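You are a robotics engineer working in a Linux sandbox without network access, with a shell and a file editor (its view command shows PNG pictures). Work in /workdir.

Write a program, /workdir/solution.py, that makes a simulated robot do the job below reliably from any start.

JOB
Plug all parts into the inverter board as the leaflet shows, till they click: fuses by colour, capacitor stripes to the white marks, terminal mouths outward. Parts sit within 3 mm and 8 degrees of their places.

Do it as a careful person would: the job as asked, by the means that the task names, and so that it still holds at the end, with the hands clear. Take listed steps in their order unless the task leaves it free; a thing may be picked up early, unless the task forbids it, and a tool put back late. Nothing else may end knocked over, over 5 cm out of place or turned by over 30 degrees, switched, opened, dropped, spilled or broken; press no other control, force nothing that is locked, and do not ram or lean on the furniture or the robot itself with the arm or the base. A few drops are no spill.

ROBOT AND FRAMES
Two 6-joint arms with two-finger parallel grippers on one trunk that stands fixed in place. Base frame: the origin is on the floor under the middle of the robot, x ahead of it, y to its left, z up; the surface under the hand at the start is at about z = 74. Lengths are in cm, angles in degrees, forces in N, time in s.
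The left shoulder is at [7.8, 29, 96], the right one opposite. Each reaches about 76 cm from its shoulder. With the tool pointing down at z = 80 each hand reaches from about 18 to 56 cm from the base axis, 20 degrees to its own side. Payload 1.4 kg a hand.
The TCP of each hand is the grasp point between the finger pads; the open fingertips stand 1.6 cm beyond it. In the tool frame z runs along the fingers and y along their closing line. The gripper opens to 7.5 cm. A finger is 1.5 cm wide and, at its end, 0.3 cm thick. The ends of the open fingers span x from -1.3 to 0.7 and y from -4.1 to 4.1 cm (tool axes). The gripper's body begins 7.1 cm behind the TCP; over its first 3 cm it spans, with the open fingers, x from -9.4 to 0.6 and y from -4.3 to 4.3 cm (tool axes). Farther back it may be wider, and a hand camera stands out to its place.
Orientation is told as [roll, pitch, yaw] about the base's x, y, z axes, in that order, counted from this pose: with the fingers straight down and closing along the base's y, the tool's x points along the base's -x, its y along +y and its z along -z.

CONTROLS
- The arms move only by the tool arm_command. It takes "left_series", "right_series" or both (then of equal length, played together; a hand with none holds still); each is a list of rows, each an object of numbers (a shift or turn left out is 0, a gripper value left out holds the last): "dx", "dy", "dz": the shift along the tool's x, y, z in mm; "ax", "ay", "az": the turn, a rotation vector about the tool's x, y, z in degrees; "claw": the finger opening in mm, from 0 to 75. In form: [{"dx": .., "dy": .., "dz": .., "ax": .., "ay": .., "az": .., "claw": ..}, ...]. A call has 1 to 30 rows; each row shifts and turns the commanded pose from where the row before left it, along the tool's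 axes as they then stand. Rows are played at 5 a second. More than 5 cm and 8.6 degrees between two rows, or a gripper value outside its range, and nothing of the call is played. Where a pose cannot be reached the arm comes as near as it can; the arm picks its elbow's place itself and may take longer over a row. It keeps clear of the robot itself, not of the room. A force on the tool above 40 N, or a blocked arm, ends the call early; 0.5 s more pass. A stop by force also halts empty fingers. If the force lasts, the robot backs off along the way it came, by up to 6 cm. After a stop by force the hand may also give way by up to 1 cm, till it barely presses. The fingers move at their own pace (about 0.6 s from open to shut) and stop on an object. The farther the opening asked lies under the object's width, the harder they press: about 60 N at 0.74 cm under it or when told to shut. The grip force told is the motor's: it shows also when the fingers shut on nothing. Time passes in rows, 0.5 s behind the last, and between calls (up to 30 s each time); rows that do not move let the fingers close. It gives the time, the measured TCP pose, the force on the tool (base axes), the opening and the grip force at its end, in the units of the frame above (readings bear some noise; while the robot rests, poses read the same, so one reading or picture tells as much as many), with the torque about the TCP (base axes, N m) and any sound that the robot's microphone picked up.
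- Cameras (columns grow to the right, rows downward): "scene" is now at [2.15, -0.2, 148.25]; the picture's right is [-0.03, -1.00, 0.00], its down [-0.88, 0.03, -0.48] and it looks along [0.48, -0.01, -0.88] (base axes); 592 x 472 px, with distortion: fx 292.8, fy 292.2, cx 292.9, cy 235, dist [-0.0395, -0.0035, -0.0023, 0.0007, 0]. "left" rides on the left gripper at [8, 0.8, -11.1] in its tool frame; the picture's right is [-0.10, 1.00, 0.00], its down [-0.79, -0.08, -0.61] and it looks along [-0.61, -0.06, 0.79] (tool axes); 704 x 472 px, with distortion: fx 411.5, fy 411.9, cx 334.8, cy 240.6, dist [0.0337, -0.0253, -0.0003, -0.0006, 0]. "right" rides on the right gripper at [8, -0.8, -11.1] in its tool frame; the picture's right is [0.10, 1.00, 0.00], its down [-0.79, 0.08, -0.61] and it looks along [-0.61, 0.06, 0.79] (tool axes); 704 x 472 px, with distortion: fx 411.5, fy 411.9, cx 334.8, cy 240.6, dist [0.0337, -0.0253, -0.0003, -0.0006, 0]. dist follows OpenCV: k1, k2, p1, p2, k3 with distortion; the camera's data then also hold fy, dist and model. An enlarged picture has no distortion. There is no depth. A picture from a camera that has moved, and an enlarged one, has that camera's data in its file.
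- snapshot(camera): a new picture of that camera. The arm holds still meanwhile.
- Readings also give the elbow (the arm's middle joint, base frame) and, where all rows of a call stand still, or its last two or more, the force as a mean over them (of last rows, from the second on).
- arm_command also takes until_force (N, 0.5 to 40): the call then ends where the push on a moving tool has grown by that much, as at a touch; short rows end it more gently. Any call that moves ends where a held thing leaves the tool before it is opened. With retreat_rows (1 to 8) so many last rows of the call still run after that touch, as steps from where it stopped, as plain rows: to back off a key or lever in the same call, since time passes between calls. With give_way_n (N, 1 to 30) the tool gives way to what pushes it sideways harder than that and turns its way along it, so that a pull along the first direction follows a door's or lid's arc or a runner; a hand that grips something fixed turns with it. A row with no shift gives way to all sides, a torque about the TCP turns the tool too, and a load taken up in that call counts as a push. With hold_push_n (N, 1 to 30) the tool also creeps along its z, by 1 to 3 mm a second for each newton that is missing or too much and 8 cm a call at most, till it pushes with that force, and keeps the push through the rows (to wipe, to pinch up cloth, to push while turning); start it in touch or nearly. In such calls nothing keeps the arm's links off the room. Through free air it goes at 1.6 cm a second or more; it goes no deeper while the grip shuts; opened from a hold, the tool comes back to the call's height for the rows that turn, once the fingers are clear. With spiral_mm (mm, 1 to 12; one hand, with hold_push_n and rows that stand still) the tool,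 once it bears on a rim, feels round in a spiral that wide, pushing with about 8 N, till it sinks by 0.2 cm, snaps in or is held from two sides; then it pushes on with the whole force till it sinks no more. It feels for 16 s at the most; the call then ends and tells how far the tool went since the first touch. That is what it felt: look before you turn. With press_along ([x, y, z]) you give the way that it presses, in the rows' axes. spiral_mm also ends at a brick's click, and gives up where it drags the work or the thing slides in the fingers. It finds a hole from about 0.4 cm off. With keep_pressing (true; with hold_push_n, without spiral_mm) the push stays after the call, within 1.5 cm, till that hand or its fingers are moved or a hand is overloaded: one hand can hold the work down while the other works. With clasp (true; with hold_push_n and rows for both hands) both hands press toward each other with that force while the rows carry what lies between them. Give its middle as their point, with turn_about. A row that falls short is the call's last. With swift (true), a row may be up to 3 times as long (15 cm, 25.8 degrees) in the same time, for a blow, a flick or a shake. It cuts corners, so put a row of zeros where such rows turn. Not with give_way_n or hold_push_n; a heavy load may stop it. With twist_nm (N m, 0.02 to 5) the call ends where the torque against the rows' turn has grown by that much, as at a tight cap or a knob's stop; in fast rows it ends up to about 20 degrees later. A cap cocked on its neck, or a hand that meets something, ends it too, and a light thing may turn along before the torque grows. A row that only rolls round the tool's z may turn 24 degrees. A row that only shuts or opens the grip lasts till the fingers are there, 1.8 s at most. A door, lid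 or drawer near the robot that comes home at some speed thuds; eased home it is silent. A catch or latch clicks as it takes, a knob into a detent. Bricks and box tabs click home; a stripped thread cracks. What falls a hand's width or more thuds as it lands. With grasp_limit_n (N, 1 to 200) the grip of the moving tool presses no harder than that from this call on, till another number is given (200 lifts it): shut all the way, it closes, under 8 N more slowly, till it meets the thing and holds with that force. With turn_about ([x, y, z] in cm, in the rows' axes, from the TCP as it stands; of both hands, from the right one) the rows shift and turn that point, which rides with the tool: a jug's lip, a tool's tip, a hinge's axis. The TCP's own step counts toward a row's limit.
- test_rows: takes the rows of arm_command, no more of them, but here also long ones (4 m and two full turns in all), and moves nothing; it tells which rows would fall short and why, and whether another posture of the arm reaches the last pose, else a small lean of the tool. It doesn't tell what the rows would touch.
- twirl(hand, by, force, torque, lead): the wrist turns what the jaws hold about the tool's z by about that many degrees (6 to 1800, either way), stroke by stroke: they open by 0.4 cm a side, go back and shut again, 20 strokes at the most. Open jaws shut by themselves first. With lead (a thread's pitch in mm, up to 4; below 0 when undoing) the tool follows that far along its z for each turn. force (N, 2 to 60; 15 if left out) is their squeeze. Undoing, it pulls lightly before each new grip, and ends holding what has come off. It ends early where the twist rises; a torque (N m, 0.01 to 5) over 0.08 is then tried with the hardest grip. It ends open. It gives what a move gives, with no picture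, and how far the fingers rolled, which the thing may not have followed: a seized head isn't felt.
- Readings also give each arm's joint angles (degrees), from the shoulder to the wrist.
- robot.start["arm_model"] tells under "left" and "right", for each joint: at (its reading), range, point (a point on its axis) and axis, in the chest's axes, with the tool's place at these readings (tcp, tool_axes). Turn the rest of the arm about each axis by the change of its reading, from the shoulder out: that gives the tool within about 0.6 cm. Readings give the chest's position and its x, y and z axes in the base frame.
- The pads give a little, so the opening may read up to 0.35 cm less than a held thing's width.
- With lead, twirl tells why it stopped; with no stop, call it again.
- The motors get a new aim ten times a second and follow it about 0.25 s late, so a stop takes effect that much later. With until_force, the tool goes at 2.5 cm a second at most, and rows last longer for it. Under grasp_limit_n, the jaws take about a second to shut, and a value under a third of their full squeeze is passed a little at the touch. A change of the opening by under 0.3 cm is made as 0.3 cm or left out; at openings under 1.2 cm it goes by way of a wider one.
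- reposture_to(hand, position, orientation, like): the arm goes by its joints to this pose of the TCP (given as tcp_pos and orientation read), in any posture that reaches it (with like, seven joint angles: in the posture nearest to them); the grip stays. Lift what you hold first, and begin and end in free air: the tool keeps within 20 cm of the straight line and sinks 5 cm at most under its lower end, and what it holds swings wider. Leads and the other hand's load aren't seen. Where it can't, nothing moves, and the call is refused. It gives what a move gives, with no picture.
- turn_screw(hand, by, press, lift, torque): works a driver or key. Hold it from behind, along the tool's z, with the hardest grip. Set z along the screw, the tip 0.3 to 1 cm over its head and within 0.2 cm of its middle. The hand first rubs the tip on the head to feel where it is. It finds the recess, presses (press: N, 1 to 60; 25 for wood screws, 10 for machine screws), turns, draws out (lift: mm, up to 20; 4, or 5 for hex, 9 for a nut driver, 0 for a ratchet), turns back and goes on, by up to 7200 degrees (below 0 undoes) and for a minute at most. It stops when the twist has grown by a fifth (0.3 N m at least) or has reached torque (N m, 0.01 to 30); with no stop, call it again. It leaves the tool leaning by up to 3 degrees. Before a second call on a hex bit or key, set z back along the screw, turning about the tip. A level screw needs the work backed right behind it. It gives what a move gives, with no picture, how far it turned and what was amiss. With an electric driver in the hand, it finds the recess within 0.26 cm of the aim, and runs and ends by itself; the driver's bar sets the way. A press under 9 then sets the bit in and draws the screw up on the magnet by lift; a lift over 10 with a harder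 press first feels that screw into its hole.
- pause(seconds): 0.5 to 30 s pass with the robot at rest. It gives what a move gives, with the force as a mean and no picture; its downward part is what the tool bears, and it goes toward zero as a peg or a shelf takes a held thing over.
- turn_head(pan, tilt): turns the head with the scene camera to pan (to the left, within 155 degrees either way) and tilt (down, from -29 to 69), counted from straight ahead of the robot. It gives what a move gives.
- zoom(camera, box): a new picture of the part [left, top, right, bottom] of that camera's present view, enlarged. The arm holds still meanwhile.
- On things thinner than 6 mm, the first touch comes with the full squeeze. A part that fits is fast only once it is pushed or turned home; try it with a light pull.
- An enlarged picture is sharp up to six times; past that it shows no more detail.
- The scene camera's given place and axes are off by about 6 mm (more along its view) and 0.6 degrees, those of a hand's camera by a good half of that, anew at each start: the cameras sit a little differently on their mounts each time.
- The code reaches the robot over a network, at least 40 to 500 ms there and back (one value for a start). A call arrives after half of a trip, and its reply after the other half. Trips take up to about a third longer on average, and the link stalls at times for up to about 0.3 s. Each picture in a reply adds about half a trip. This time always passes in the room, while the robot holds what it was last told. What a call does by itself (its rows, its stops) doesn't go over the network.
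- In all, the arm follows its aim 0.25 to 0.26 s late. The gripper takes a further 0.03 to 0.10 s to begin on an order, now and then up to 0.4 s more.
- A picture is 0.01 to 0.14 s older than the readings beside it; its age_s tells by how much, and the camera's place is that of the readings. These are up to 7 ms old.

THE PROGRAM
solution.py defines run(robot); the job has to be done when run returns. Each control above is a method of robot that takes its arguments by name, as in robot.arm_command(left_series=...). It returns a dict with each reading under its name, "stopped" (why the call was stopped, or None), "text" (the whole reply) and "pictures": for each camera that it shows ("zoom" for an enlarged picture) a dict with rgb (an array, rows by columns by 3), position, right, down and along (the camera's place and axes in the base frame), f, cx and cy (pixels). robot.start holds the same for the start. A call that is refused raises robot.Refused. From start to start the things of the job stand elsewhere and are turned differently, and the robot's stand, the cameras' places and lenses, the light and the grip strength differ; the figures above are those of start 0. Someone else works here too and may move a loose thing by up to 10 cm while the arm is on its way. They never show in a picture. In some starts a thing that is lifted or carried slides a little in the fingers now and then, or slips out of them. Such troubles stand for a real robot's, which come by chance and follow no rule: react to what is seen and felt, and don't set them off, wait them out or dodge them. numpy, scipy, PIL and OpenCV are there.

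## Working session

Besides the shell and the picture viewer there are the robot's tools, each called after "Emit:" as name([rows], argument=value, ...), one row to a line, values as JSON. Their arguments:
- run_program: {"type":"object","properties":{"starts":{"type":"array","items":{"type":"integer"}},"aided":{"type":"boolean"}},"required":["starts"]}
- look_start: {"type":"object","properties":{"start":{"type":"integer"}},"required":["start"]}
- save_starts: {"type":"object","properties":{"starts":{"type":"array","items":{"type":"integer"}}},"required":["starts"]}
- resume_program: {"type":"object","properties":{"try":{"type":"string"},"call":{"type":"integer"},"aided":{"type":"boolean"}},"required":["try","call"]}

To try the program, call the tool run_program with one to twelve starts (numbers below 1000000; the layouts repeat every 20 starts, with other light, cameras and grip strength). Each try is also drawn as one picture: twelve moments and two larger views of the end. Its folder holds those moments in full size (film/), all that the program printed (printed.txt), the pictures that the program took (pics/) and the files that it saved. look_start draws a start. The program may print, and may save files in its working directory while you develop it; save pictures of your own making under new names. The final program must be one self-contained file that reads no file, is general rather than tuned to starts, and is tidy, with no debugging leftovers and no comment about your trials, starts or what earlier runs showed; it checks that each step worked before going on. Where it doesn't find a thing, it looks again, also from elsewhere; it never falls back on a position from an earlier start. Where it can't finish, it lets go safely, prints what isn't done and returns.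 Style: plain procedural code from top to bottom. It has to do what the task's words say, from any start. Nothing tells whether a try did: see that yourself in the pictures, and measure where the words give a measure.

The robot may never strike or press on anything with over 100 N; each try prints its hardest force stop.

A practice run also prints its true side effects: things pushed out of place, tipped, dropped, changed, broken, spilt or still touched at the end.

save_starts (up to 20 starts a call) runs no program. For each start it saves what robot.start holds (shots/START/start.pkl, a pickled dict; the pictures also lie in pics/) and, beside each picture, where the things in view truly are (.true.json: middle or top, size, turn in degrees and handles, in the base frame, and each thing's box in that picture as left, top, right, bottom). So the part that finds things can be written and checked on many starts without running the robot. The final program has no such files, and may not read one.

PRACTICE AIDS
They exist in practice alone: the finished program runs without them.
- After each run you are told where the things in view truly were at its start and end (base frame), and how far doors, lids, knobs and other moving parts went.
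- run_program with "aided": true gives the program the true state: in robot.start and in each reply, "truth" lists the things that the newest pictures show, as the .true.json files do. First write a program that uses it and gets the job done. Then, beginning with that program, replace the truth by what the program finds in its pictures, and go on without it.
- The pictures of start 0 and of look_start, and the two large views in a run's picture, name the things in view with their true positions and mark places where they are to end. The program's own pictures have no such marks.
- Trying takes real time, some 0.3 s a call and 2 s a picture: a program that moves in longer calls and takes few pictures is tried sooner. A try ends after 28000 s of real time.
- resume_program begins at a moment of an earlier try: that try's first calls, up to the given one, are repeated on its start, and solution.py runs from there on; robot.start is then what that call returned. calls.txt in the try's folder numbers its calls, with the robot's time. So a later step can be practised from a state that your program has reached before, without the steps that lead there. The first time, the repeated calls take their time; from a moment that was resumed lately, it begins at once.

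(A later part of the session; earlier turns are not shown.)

View /workdir/tmp/m2.png

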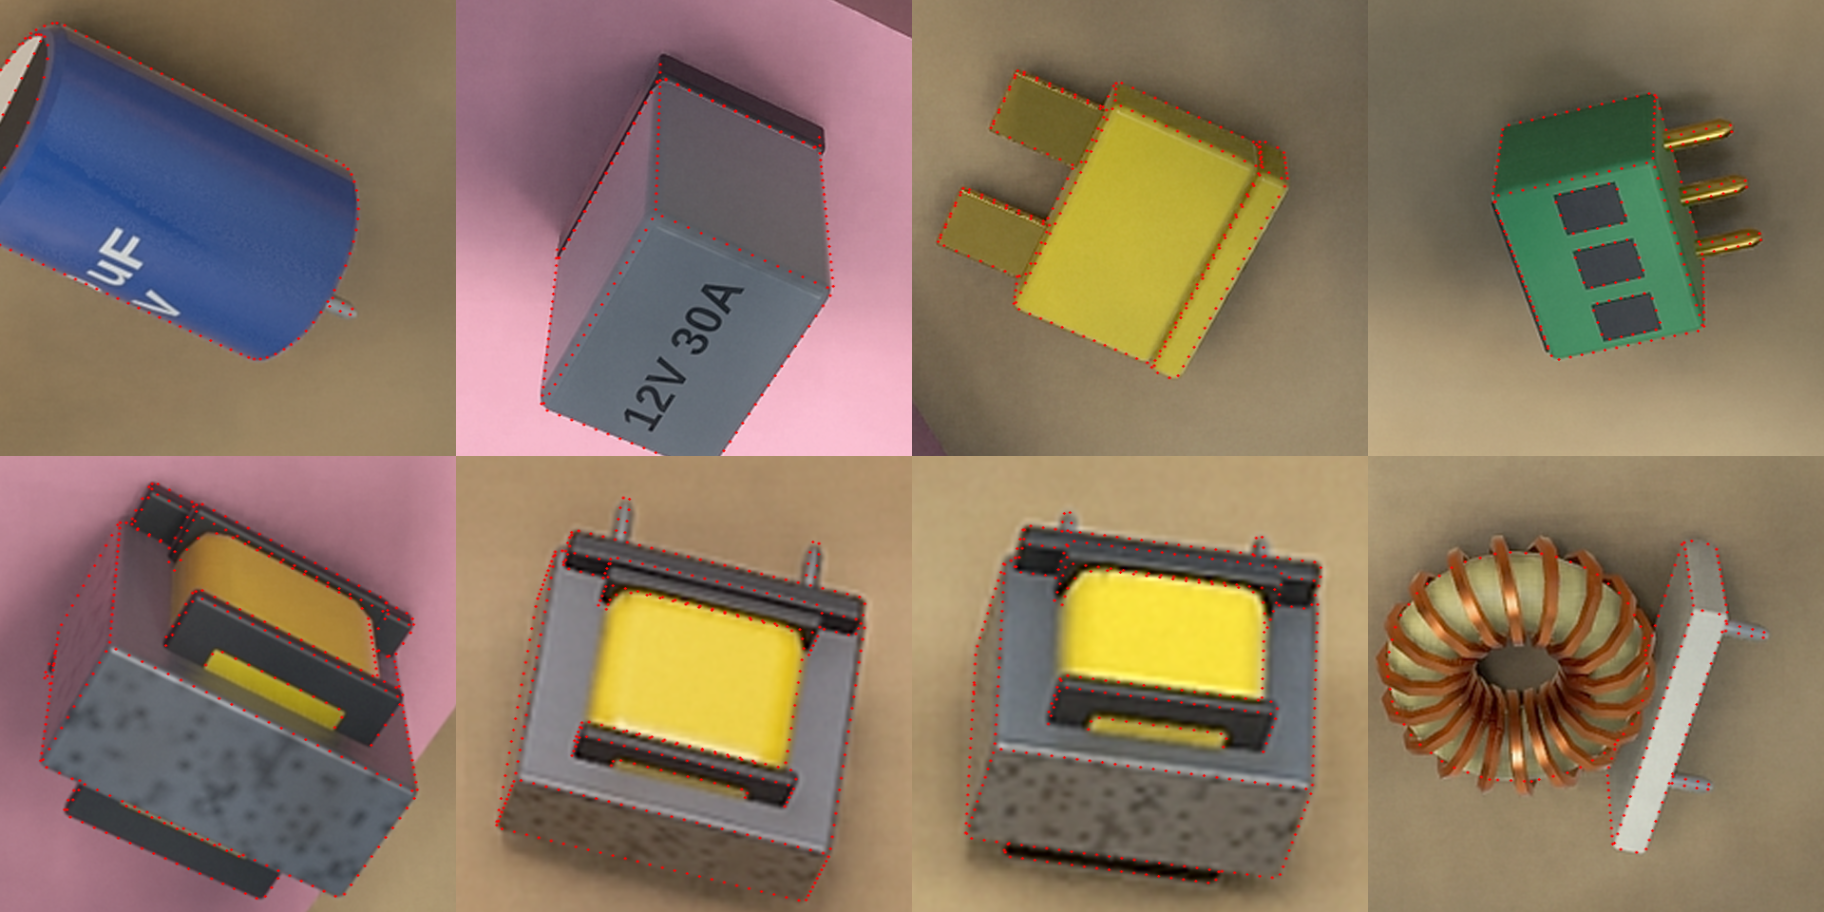

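```bash
cd /workdir; ls; ls dev tmp runs; wc -l dev/*.py; cat dev/kin.py dev/mot.py dev/data.py
```

```text
dev
mont.py
pics
runs
shots
solution.py
start0
tmp
dev:
__pycache__
ba.py
boardm.py
data.py
kin.py
mot.py
partm.py
vis.py

runs:
002_start1
003_start0
004_start0
004_start20
004_start40
004_start60
005_start0
005_start11
005_start13
005_start14
005_start3
005_start4
005_start6
005_start7
005_start8
005_start9
006_start0
006_start4

tmp:
b1.py
b2.py
b3.py
bpar.pkl
bviews.pkl
k0.py
m.png
m2.png
p1.py
p2.py
ppar.pkl
pviews.pkl
sc0.png
sc12.png
sc16.png
sc4.png
sc8.png
v.py
   23 dev/ba.py
   34 dev/boardm.py
   17 dev/data.py
   45 dev/kin.py
   63 dev/mot.py
   38 dev/partm.py
  150 dev/vis.py
  370 total
import numpy as np
from scipy.spatial.transform import Rotation as Rot
np.set_printoptions(precision=2,suppress=True,linewidth=180)
DOWN=np.diag([-1.,1,-1])
SIDE={'left':1,'right':-1}
LO=np.array([-148,-88,2,-88,2,-118.]); HI=np.array([173,118,175,88,178,118.])
def rot(v): return Rot.from_rotvec(np.radians(v)).as_matrix()
def rvec(R): return np.degrees(Rot.from_matrix(R).as_rotvec())
def pose(p=(0,0,0),R=np.eye(3)):
    T=np.eye(4); T[:3,:3]=R; T[:3,3]=p; return T
def inv(T): return pose(-T[:3,:3].T@T[:3,3],T[:3,:3].T)
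def rpy(p,o): return pose(p,Rot.from_euler('xyz',o,degrees=True).as_matrix()@DOWN)
def torpy(T): return Rot.from_matrix(T[:3,:3]@DOWN).as_euler('xyz',degrees=True)
def chain(h,q):
    s=SIDE[h]
    P=np.array([[6,30*s,96],[8,30*s,96],[8,30*s,122.4],[32.5,30*s,128.4],[32.5,30*s,121],[32.5,30*s,121]])
    A=np.array([[0,0,-s],[0,1,0],[0,1,0],[0,1,0],[s,0,0],[0,0,s]],float)
    T=np.eye(4); ps=[];ax=[]
    for p,a,d in zip(P,A,np.asarray(q)-[0,0,90,90,90,0]):
        ps.append(T[:3,:3]@p+T[:3,3]); ax.append(T[:3,:3]@a)
        R=rot(a*d); T=T@pose(p-R@p,R)
    return T@pose([28.1,30*s,104.37],DOWN),np.array(ps),np.array(ax)
def fk(h,q): return chain(h,q)[0]
def ik(h,T):
    s=SIDE[h]; x,z=T[:3,0],T[:3,2]
    W=T[:3,3]-16.63*z-4.4*x-[6,30*s,96]
    az=np.arctan2(W[1],W[0]); e=np.array([np.cos(az),np.sin(az),0]); n=np.array([-e[1],e[0],0])
    side=np.arcsin(np.clip(z@n,-1,1)); pit=np.arctan2(-z@e,-z[2])
    r=np.hypot(W[0],W[1])-2+7.4*np.sin(pit); u=W[2]+7.4*np.cos(pit)
    L=np.hypot(24.5,6); c=(r*r+u*u-26.4**2-L*L)/(2*26.4*L)
    if abs(c)>1: return None
    b=np.arccos(c); q2=np.arctan2(r,u)-np.arctan2(L*np.sin(b),26.4+L*c); q4=b+np.arctan2(6,24.5)
    a6=e*np.cos(pit)-np.array([0,0,1])*np.sin(pit)
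    q7=s*np.arctan2(np.cross(a6,-x)@-z,a6@-x)
    return np.degrees([-s*az,q2,q4,np.pi+pit-q2-q4,np.pi/2+s*side,q7])
def margin(h,T):
    q=ik(h,T)
    return -99 if q is None else min((q-LO).min(),(HI-q).min(),q[2]-14)
if __name__=='__main__':
    rng=np.random.default_rng(0)
    for h in SIDE:
        for i in range(5):
            q=np.array([20,20,90,50,90,0])+rng.uniform(-40,40,6)
            print(q,ik(h,fk(h,q))-q)
    print(fk('left',[28.67,11.32,94.89,73.36,90.59,28.27]))
import numpy as np, pickle, cv2
from kin import *
class S: pass
G=S(); G.cmd={}; G.log=[]; G.n=0
def init(robot):
    G.robot=robot; G.last=robot.start
    for h in SIDE: G.cmd[h]=read(h)
def read(h,r=None):
    r=r or G.last
    return rpy(r[h+'_tcp_pos'],r[h+'_orientation'])
def joints(h,r=None):
    r=r or G.last
    return np.delete(r[h+'_joint angles'],2)
def call(name,**k):
    r=getattr(G.robot,name)(**k); G.n+=1
    if 'left_tcp_pos' in r: G.last=r
    G.log.append(dict(n=G.n,name=name,args=k,cmd={h:G.cmd[h].copy() for h in SIDE},state={a:b for a,b in G.last.items() if a!='pictures'},text=r['text'],truth=r.get('truth'),pics={c:{a:b for a,b in p.items() if a!='rgb'} for c,p in r['pictures'].items()}))
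    return r
def save(): pickle.dump(G.log,open('log.pkl','wb'))
def repo(h,T):
    G.cmd[h]=T.copy()
    return call('reposture_to',hand=h,position=T[:3,3].tolist(),orientation=torpy(T).tolist())
def row(A,B):
    D=inv(A)@B
    return dict(zip(['dx','dy','dz','ax','ay','az'],[*(D[:3,3]*10).tolist(),*rvec(D[:3,:3]).tolist()]))
def line(A,B,step=3,turn=7):
    v=rvec(A[:3,:3].T@B[:3,:3]); d=B[:3,3]-A[:3,3]
    n=max(1,int(np.ceil(max(np.linalg.norm(d)/step,np.linalg.norm(v)/turn))))
    return [pose(A[:3,3]+d*k/n,A[:3,:3]@rot(v*k/n)) for k in range(1,n+1)]
def jpath(h,A,B):
    qa,qb=ik(h,A),ik(h,B); n=1
    while True:
        P=[A]+[fk(h,qa+(qb-qa)*k/n) for k in range(1,n)]+[B]
        if all(len(line(a,b,4,8))==1 for a,b in zip(P,P[1:])): return P[1:]
        n+=1
def play(h,path,claw=None,rest=0,**k):
    rows=[]; A=G.cmd[h]
    for B in path: rows.append(row(A,B)); A=B
    rows+=[{'dx':0} for _ in range(rest)]
    if claw is not None: rows[0]['claw']=claw
    G.cmd[h]=A.copy()
    for i in range(0,len(rows),30):
        r=call('arm_command',**{h+'_series':rows[i:i+30]},**k)
        if r['stopped']: print('STOP',r['stopped']); break
    return r
def go(h,T,claw=None,rest=2,**k): return play(h,jpath(h,G.cmd[h],T),claw,rest,**k)
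def lin(h,T,claw=None,rest=0,step=3,**k): return play(h,line(G.cmd[h],T,step),claw,rest,**k)
def err(h):
    A=G.cmd[h];B=read(h)
    return np.r_[(B[:3,3]-A[:3,3])*10,rvec(B[:3,:3]@A[:3,:3].T)]
import builtins
def say(*a):
    with open('out.txt','a') as f: builtins.print(*a,file=f)
def project(p,X):
    X=np.atleast_2d(X)-p['position']; z=X@p['along']; x=X@p['right']/z; y=X@p['down']/z
    if 'dist' in p:
        k1,k2,p1,p2,k3=p['dist']; r=x*x+y*y; s=1+r*(k1+r*(k2+r*k3))
        x,y=x*s+2*p1*x*y+p2*(r+2*x*x),y*s+p1*(r+2*y*y)+2*p2*x*y
    return np.c_[p['f']*x+p['cx'],p.get('fy',p['f'])*y+p['cy']]
def zoom(cam,p,X,k):
    u,v=project(p,X)[0]; H,W=p['rgb'].shape[:2]; w,hh=W/k,H/k
    l=min(max(u-w/2,0),W-w); t=min(max(v-hh/2,0),H-hh)
    return call('zoom',camera=cam,box=[int(l),int(t),int(l+w),int(t+hh)])['pictures']['zoom']
import pickle, glob, json, numpy as np, cv2, os
def loadpic(f):
    p=json.load(open(f[:-4]+'.json'))
    p={k:(np.array(v,float) if isinstance(v,list) else v) for k,v in p.items()}
    p['rgb']=cv2.imread(f)[:,:,::-1].copy(); p['file']=f
    return p
def loadrun(d):
    log=pickle.load(open(d+'/log.pkl','rb'))
    fs=sorted([f for f in glob.glob(d+'/pics/*.png') if not os.path.basename(f).startswith('000_')],key=lambda f:int(os.path.basename(f).split('_')[0]))
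    out=[];k=0
    for e in log:
        for c in e['pics']:
            p=dict(e['pics'][c]); p['file']=fs[k]; p['e']=e; p['cam']=e['args'].get('camera'); k+=1; out.append(p)
    return log,out
def rgb(p):
    if 'rgb' not in p: p['rgb']=cv2.imread(p['file'])[:,:,::-1].copy()
    return p['rgb']
```

```bash
cd /workdir; cat dev/vis.py dev/boardm.py dev/partm.py
```

```text
import numpy as np, cv2
from scipy.spatial import ConvexHull
from kin import *

def carry(T,P): return np.asarray(P)@T[:3,:3].T+T[:3,3]
def box(x,y,z):
    x,y=[(-a/2,a/2) if np.isscalar(a) else a for a in (x,y)]
    return np.array([[a,b,c] for a in x for b in y for c in z],float)
def rod(rings,n=24,span=None):
    a=np.arange(n)*2*np.pi/n if span is None else np.radians(np.linspace(*span,n))
    return np.vstack([np.c_[r*np.cos(a),r*np.sin(a),np.full(n,z)] for r,z in rings])
def planes(P):
    E=ConvexHull(P).equations
    return E[np.unique(E.round(4)+0.,axis=0,return_index=True)[1]]
def build(pieces,pitch=0.14,count=None):
    """pieces: (points, colour, edge weight)"""
    edges=[];skin=[];solids=[]; rng=np.random.default_rng(0)
    for k,(P,colour,weight) in enumerate(pieces):
        H=ConvexHull(P); N=H.equations[:,:3]; base=sum(len(q[0]) for q in pieces[:k])
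        if H.volume/H.area>0.012: solids.append(planes(P))
        for i,(tri,nb) in enumerate(zip(H.simplices,H.neighbors)):
            for c in range(3):
                j=nb[c]; a,b=P[tri[c-1]],P[tri[c-2]]; L=np.linalg.norm(b-a)
                if j<i or N[i]@N[j]>0.9999 or L<0.06 or not weight: continue
                n=max(1,int(L/pitch)); s=(np.arange(n)[:,None]+0.5)/n
                edges.append(np.c_[a+s*(b-a),np.tile(np.r_[(b-a)/L,N[i],N[j],weight,k,base+tri[c-1],base+tri[c-2]],(n,1)),s])
        if colour:
            V=P[H.simplices]; area=np.linalg.norm(np.cross(V[:,1]-V[:,0],V[:,2]-V[:,0]),axis=1)/2
            n=int(area.sum()*10)+1; i=np.searchsorted(np.cumsum(area),(np.arange(n)+.5)/n*area.sum())
            Q=np.einsum('nk,nkd->nd',rng.dirichlet([1.6]*3,n),V[i])
            skin.append(np.c_[Q,N[i],np.full(n,COLOURS.index(colour)),np.full(n,k)])
    edges=np.vstack(edges); skin=np.vstack(skin) if skin else np.zeros((0,8))
    for k,(P,_,_) in enumerate(pieces):
        E=planes(P)
        edges=edges[(edges[:,:3]@E[:,:3].T+E[:,3]).max(1)>-0.004]
        skin=skin[((skin[:,:3]@E[:,:3].T+E[:,3]).max(1)>0.001)|(skin[:,7]==k)]
    return dict(edges=edges,skin=skin,solids=solids,points=np.vstack([p[0] for p in pieces]))
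COLOURS=['wood','foam','pcb','dark','grey','white','blue','red','green','yellow','orange','copper','gold']
def moved(solids,T,grow=0.):
    Ti=inv(T)
    return [E@Ti-[0,0,0,grow] for E in solids]
def hidden(P,eye,solids):
    if not solids or not len(P): return np.zeros(len(P),bool)
    E=np.vstack(solids).astype(np.float32); cut=np.cumsum([0]+[len(s) for s in solids[:-1]])
    a=E[:,:3]@P.T.astype(np.float32)+E[:,3:]+np.float32(0.012); b=(E[:,:3]@eye+E[:,3]+0.012).astype(np.float32)[:,None]
    t=a/(a-b+np.float32(1e-9))
    enter=np.maximum.reduceat(np.where(a>0,np.where(b>0,2,t),0),cut)
    leave=np.minimum.reduceat(np.where(b>0,t,1),cut)
    return (enter<leave).any(0)
def pixel(pic,C):
    x,y=C[...,0]/C[...,2],C[...,1]/C[...,2]
    if 'dist' in pic:
        k1,k2,p1,p2,k3=pic['dist']; r=np.minimum(x*x+y*y,2); s=1+r*(k1+r*(k2+r*k3))
        x,y=x*s+2*p1*x*y+p2*(r+2*x*x),y*s+p1*(r+2*y*y)+2*p2*x*y
    return np.stack([pic['f']*x+pic['cx'],pic.get('fy',pic['f'])*y+pic['cy']],-1)
def inside(pic,C,rim=3):
    uv=pixel(pic,C); H,W=pic['rgb'].shape[:2]
    return (C[:,2]>1)&(uv>rim).all(1)&(uv<[W-1-rim,H-1-rim]).all(1)
def seen_edges(model,pic,T,blockers=()):
    """T: object in camera frame; blockers: solids in camera frame"""
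    E=model['edges']; eye=inv(T)[:3,3]; v=eye-E[:,:3]; v/=np.linalg.norm(v,axis=1)[:,None]
    a=(v*E[:,6:9]).sum(1); b=(v*E[:,9:12]).sum(1); sharp=(E[:,6:9]*E[:,9:12]).sum(1)<0.6
    E=E[((a>0)!=(b>0))|(sharp&(a>0.06)&(b>0.06))]
    E=E[inside(pic,carry(T,E[:,:3]))]
    return E[~hidden(E[:,:3],eye,model['solids']+[s@T for s in blockers])]
def seen_skin(model,pic,T,blockers=()):
    S=model['skin']; eye=inv(T)[:3,3]; v=eye-S[:,:3]; c=(v*S[:,3:6]).sum(1)/np.linalg.norm(v,axis=1)
    S=np.c_[S[:,:7],c][c>0.15]
    S=S[inside(pic,carry(T,S[:,:3]))]
    return S[~hidden(S[:,:3],eye,model['solids']+[s@T for s in blockers])]
def edge_pixels(pic,T,E):
    C=carry(T,E[:,:3]); uv=pixel(pic,C); t=pixel(pic,C+0.01*E[:,3:6]@T[:3,:3].T)-uv
    L=np.linalg.norm(t,axis=1)+1e-9
    return C,uv,np.c_[-t[:,1],t[:,0]]/L[:,None],np.minimum(1,L*C[:,2]/pic['f']/0.007)*E[:,12]
def logged(pic):
    if 'log' not in pic: pic['log']=np.log(cv2.GaussianBlur(pic['rgb'].astype(np.float32),(0,0),0.7)+25)
    return pic['log']
def edge_offsets(pic,uv,n,reach):
    d=np.arange(-np.ceil(2*reach)-2,np.ceil(2*reach)+2.1,0.5)
    XY=(uv[:,None]+d[:,None]*n[:,None]).astype(np.float32); t=(n[:,None,::-1]*[1.2,-1.2]).astype(np.float32)
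    prof=sum(cv2.remap(logged(pic),XY+s*t,None,cv2.INTER_LINEAR,borderMode=cv2.BORDER_REPLICATE) for s in (-1,0,1))/3
    prof=np.exp(prof); g=(prof[:,3:]-prof[:,:-3])/1.5; d=(d[3:]+d[:-3])/2
    level=(prof[:,3:]+prof[:,:-3]).mean(2)/2
    g=np.linalg.norm(g,axis=2); q=g/level; q=q/(q+0.05)
    peak=np.zeros_like(g,bool); peak[:,1:-1]=(g[:,1:-1]>=g[:,:-2])&(g[:,1:-1]>g[:,2:])
    merit=peak*q*np.exp(-0.5*(d/reach)**2); k=np.clip(merit.argmax(1),1,len(d)-2); i=np.arange(len(k))
    a,b,c=g[i,k-1],g[i,k],g[i,k+1]
    return d[k]+0.25*np.clip((a-c)/(a-2*b+c-1e-6),-1,1),peak[i,k]*q[i,k]**2
def nudge(T,x): return T@pose(x[:3],rot(x[3:]))
def offset(A,B):
    D=inv(A)@B
    return np.r_[D[:3,3],rvec(D[:3,:3])]
def jacobian(pic,C,n,T):
    """pixel shift along n for a nudge of the frame T (given in the camera frame)"""
    g=pic['f']/C[:,2:]*np.c_[n,-(n*C[:,:2]).sum(1)/C[:,2]]
    return np.c_[g@T[:3,:3],np.radians(np.cross(C-T[:3,3],g))@T[:3,:3]]
def refine(model,pic,T,sigma,prior=None,frame=np.eye(4),blockers=(),reaches=(4,3,2,1.5,1.2,1.2)):
    prior=T if prior is None else prior; P=np.diag(1/np.square(sigma))
    for it,reach in enumerate(reaches):
        if it%2==0: E=seen_edges(model,pic,T,blockers)
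        if len(E)<10: return T,np.zeros((6,6)),0.
        C,uv,n,w=edge_pixels(pic,T,E); r,s=edge_offsets(pic,uv,n,reach)
        J=jacobian(pic,C,n,T@frame); x0=offset(prior@frame,T@frame); x=np.zeros(6)
        for k in range(4):
            W=w*s/(1+((r-J@x)/(reach*(1.,.6,.45,.45)[k]))**2)**2/(0.7*reach)**2*0.3
            info=J.T@(J*W[:,None]); x=np.linalg.solve(info+P,J.T@(W*r)-P@x0)
        T=nudge(T@frame,x)@inv(frame)
    return T,info,(w*s*np.exp(-0.5*((r-J@x)/0.9)**2)).sum()/w.sum()
def overlay(pic,items,k=1,gamma=0.8):
    im=cv2.resize((255*(pic['rgb'][:,:,::-1]/255.)**gamma).astype(np.uint8),None,fx=k,fy=k,interpolation=cv2.INTER_CUBIC)
    for model,T,bl in items:
        E=seen_edges(model,pic,T,bl)
        for u,v in (pixel(pic,carry(T,E[:,:3]))+.5)*k-.5: cv2.circle(im,(int(u*16),int(v*16)),14,(0,0,255),-1,cv2.LINE_AA,4)
    return im
def campose(p):
    U,_,V=np.linalg.svd(np.c_[p['right'],p['down'],p['along']])
    return pose(p['position'],U@V)

def response(pic,blur):
    key=('resp',blur)
    if key not in pic:
        L=logged(pic); gx=cv2.Sobel(L,-1,1,0,scale=1/8); gy=cv2.Sobel(L,-1,0,1,scale=1/8)
        xx,yy,xy=(gx*gx).sum(2),(gy*gy).sum(2),(gx*gy).sum(2)
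        R=np.dstack([xx-yy,2*xy])/(xx+yy+0.07**2)[...,None]
        pic[key]=cv2.GaussianBlur(R,(0,0),blur)*np.float32(np.hypot(1,blur/1.2))
    return pic[key]
def gather(M,uv,shifts):
    H,W=M.shape[:2]; uv=np.rint(uv).astype(int)
    u=np.clip(uv[:,:1]+shifts[:,0],0,W-1); v=np.clip(uv[:,1:]+shifts[:,1],0,H-1)
    return v*W+u
def grid(radius,step):
    a=np.arange(-(radius//step),radius//step+1)*step; g=np.stack(np.meshgrid(a,a),-1).reshape(-1,2)
    return g[np.hypot(*g.T)<=radius+0.5].astype(int)
def edge_score(model,pic,T,shifts,blur,blockers=(),most=300):
    E=seen_edges(model,pic,T,blockers)
    if len(E)<10: return np.zeros(len(shifts))
    E=E[::len(E)//most+1]; C,uv,n,w=edge_pixels(pic,T,E); R=response(pic,blur)
    i=gather(R,uv,shifts); R=R.reshape(-1,2)
    return ((w*(n[:,0]**2-n[:,1]**2))@R[i,0]+(w*2*n[:,0]*n[:,1])@R[i,1])/w.sum()
def ray(pic,uv):
    v=np.array([(uv[0]-pic['cx'])/pic['f'],(uv[1]-pic['cy'])/pic['f'],1.]); d=v.copy()
    for _ in range(4): d[:2]+=(uv-pixel(pic,d))/pic['f']
    return d/np.linalg.norm(d)
MOUNT={h:pose([8,.8*s,-11.1],np.linalg.inv(DOWN)@np.eye(3)) for h,s in SIDE.items()}
def fingers(gap):
    out=[]
    for s in (-1,1):
        for a,b in (((1.6,-.8,.75,.25),(-.8,-1.9,.85,.55)),((-.8,-1.9,.85,.55),(-7.1,-8.6,1.2,3.0))):
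            out.append(planes(np.array([[x,s*(gap/2+y),z] for z,x0,x1,t in (a,b) for x in (x0,x1) for y in (0,t)])))
    return out+[planes(box((-9.4,1.2),11,(-11,-7.1)))]
from vis import *
BP=dict(capv=5.2,cap0=-10,cap1=-5.2,cap2=-0.4,cappin=.5,capr=1.35,secr=1.8,seca=55,hsu=6.5,hsv=5.4,hspin=1.6,hsw=4.8,hst=2.6,tru=-9.5,trv=-.2,trpu=1.1,trpv=.8,trw=3.8,trt=3.2,chu=-3.6,chv=-.2,chpin=1.1,chw=3.6,cht=1.8,
 lw=.07,pad=.28,hole=.11,labv=-6.4,labw=3.26,labt=1.26,f0=-10.2,f1=-5.8,f2=-1.4,fv=-4.8,fw=3.4,ft=1.3,fh=1.2,fsu=.8,fsw=.86,fst=.16,
 r0=2.,r1=7.,rv=-.2,rw=3.2,rt=2.4,rh=.9,rsu=.8,rsv=.5,rsw=.54,rst=.14,du=5.,dv=-5.,dw=4.8,dt=1.2,dh=.8,da0=-1.8,da1=.45,db0=1.1,db1=1.85,dst=.18,
 tu=11.9,tv0=.3,tv1=-4.8,tw=2.,tt=2.6,th=.8,tpu=-.3,tpv=.76,tr=.14,pw=27,pt=16,railu=13.2,railw=1.5,railt=14,railh=.2,basew=30,baset=17,basez=-.8)
def boardpieces(p):
    globals().update(p); z=(-.01,.01); L=[]
    def flat(P,u,v,h=0,c=None,w=1): L.append((P+[u,v,h],c,w))
    def ring(r): return rod([(r,-.01),(r,.01)],12)*[1.012,1.012,1]
    def outline(u,v,w,t):
        flat(box(w+lw,t+lw,(-.01,.002)),u,v); flat(box(w-lw,t-lw,z),u,v)
    def pads(u,v,pts):
        for a,b in pts: flat(ring(pad),u+a,v+b); flat(ring(hole),u+a,v+b,.003)
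    for u in (cap0,cap1,cap2):
        flat(np.vstack([rod([(secr,-.01),(secr,.005)],12,(180-seca,180+seca)),[[0,0,-.01],[0,0,.005]]]),u,capv)
        pads(u,capv,[(cappin,0)]); flat(ring(hole),u-cappin,capv,.003)
    outline(hsu,hsv,hsw,hst); pads(hsu,hsv,[(-hspin,0),(hspin,0)])
    outline(tru,trv,trw,trt); pads(tru,trv,[(a*trpu,b*trpv) for a in (-1,1) for b in (-1,1)])
    outline(chu,chv,chw,cht); pads(chu,chv,[(-chpin,0),(chpin,0)])
    for u in (f0,f1,f2):
        flat(box(labw,labt,z),u,labv); flat(box(fw,ft,(0,fh)),u,fv)
        for a in (-1,1): flat(box(fsw,fst,z),u+a*fsu,fv,fh)
    for u in (r0,r1):
        flat(box(rw,rt,(0,rh)),u,rv)
        for a in (-1,1):
            for b in (-1,1): flat(box(rsw,rst,z),u+a*rsu,rv+b*rsv,rh)
    flat(box(dw,dt,(0,dh)),du,dv); flat(box((da0,da1),dst,z),du,dv,dh); flat(box((db0,db1),dst,z),du,dv,dh)
    for v in (tv0,tv1):
        flat(box(tw,tt,(0,th)),tu,v)
        for b in (-1,0,1): flat(ring(tr),tu+tpu,v+b*tpv,th)
    flat(box(pw,pt,(-.02,0)),0,0)
    for s in (-1,1): flat(box(railw,railt,(0,railh)),s*(railu+railw/2),0)
    flat(box(basew,baset,(basez-.02,basez)),0,0)
    return L
from vis import *
def pins(pts,L,r=.06,c=None): return [(rod([(r,0),(r,-L+.12),(.02,-L)],8)+[x,y,0],c,1) for x,y in pts]
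def capacitor(p):
    r,h,ch=p['r'],p['h'],p['ch']
    return [(rod([(r-ch,0),(r,ch),(r,h-ch),(r-ch,h)]),'blue',1),(rod([(p['rt'],h-.01),(p['rt'],h+.01)]),'dark',1),
      (np.vstack([rod([(p['rt'],h),(p['rt'],h+.02)],7,(180-p['sa']*100,180+p['sa']*100)),[[0,0,h],[0,0,h+.02]]]),'white',1),
      (rod([(r+.015,p['s0']),(r+.015,p['s1'])],4,(180-p['sw']*100,180+p['sw']*100)),'white',1)]+pins([(-p['px'],0),(p['px'],0)],p['pl'],p['pr'])
def relay(p):
    return [(box(p['bw'],p['bt'],(0,p['bh'])),'dark',1),(box(p['w'],p['t'],(p['bh'],p['h'])),'grey',1)]+[(box(p['pw'],.08,(-p['pl'],0))+[a*p['px'],b*p['py'],0],'gold',1) for a in(-1,1) for b in(-1,1)]
def fuse(p,c='yellow'):
    return [(box(p['w'],p['t'],(0,p['bh'])),c,1),(box(p['hw'],p['ht'],(p['bh'],p['h'])),c,1)]+[(box(p['pw'],.08,(-p['pl'],0))+[a*p['px'],0,0],'gold',1) for a in(-1,1)]
def driver(p):
    return [(box(p['w'],p['t'],(0,p['h'])),'red',1),(box((p['a0'],p['a1']),.12,(-p['pl'],0)),'gold',1),(box((p['b0'],p['b1']),.12,(-p['pl'],0)),'gold',1)]
def terminal(p):
    w,h=p['w'],p['h']
    return [(box(w,p['t'],(0,h)),'green',1),(box((p['s0'],p['s1']),p['sl'],(h-.01,h+.01)),'dark',1)]+[(box((w/2-.01,w/2+.01),p['mw'],(p['m0'],p['m1']))+[0,b*p['mp'],0],'dark',1) for b in(-1,0,1)]+[(rod([(p['sr'],h-.01),(p['sr'],h+.01)],12)+[p['sx'],b*p['mp'],0],'grey',1) for b in(-1,0,1)]+pins([(p['px'],b*p['py']) for b in(-1,0,1)],p['pl'],p['pr'],'gold')
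def sink(p):
    w,f=p['w'],p['f']
    return [(box(w,p['t'],(0,p['bh'])),'grey',1)]+[(box(f,p['t'],(p['bh'],p['h']))+[(w-f)*(k/8-.5),0,0],'grey',1 if k in(0,8) else .5) for k in range(9)]+pins([(-p['px'],0),(p['px'],0)],p['pl'],p['pr'])
def transformer(p):
    tw,tt,c=p['tw']/2,p['tt']/2,p['c']
    return [(box(p['w'],p['t'],(p['c0'],p['h'])),'dark',1),(box(p['fw'],p['ft'],(p['f0'],p['f1'])),'dark',1),(box(p['fw'],p['ft'],(p['g0'],p['g1'])),'dark',1),
      (np.array([[a*x,b*y,z] for a in(-1,1) for b in(-1,1) for x,y in((tw,tt-c),(tw-c*.3,tt-c*.3),(tw-c,tt)) for z in(p['f1'],p['g0'])]),'yellow',1),(box(p['yw'],p['yt'],(p['g1']-.01,p['g1']+.01)),'yellow',1)]+[(box(p['rw'],(b*p['r0'],b*p['r1']),(0,p['f0'])),'dark',1) for b in(-1,1)]+pins([(a*p['px'],b*p['py']) for a in(-1,1) for b in(-1,1)],p['pl'],p['pr'])
def choke(p):
    R,r=p['R'],p['r']; L=[]
    for k in range(12):
        P=[[(R+r*np.cos(b))*np.cos(a),r*np.sin(b),p['z']+(R+r*np.cos(b))*np.sin(a)] for a in np.radians([k*30-1,k*30+31]) for b in np.arange(10)*np.pi/5]
        L.append((np.array(P),'copper',0))
    ring=np.array([[(R+r*np.cos(b))*np.cos(a),r*np.sin(b),p['z']+(R+r*np.cos(b))*np.sin(a)] for a in np.arange(18)*np.pi/9 for b in np.radians([-90,-54,-18,18,54,90])])
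    return [(box(p['w'],p['t'],(0,p['h'])),'white',1),(ring,'copper',.4)]+pins([(-p['px'],0),(p['px'],0)],p['pl'],p['pr'])
PP={'smoothing capacitor':(capacitor,dict(r=1.25,h=4,ch=.09,rt=1.06,sa=.6,sw=.2,s0=.1,s1=3.9,px=.5,pl=.7,pr=.06),['h']),
'changeover relay':(relay,dict(bw=2.8,bt=2.1,bh=.4,w=2.7,t=2.,h=3.3,pw=.48,pl=.8,px=.8,py=.5),['px','py']),
'blade fuse':(fuse,dict(w=2.8,t=.75,bh=1.85,hw=2.9,ht=.9,h=2.2,pw=.8,pl=1.1,px=.8),['px','hw']),
'driver module':(driver,dict(w=4.4,t=1.2,h=2.8,a0=-1.8,a1=.4,b0=1.1,b1=1.8,pl=.7),['w']),
'terminal plug':(terminal,dict(w=1.6,t=2.4,h=1.9,s0=.25,s1=.75,sl=2.2,mw=.52,m0=.6,m1=1.3,mp=.76,sr=.27,sx=-.3,px=-.3,py=.76,pl=.8,pr=.08),['py','mp']),
'heat sink':(sink,dict(w=4.6,t=2.4,bh=.5,h=3.4,f=.14,px=1.6,pl=.8,pr=.09),['w']),
'drive transformer':(transformer,dict(w=3.6,t=1.5,c0=.2,h=3.0,fw=2.6,ft=3.,f0=.4,f1=.6,g0=2.3,g1=2.5,tw=2.2,tt=2.7,c=.3,yw=1.6,yt=2.2,rw=3.4,r0=.9,r1=1.4,px=1.1,py=.8,pl=.7,pr=.07),['w']),
'ring choke':(choke,dict(w=3.4,t=1.6,h=.35,R=1.0,r=.52,z=1.9,px=1.1,pl=.7,pr=.06),['w'])}
```

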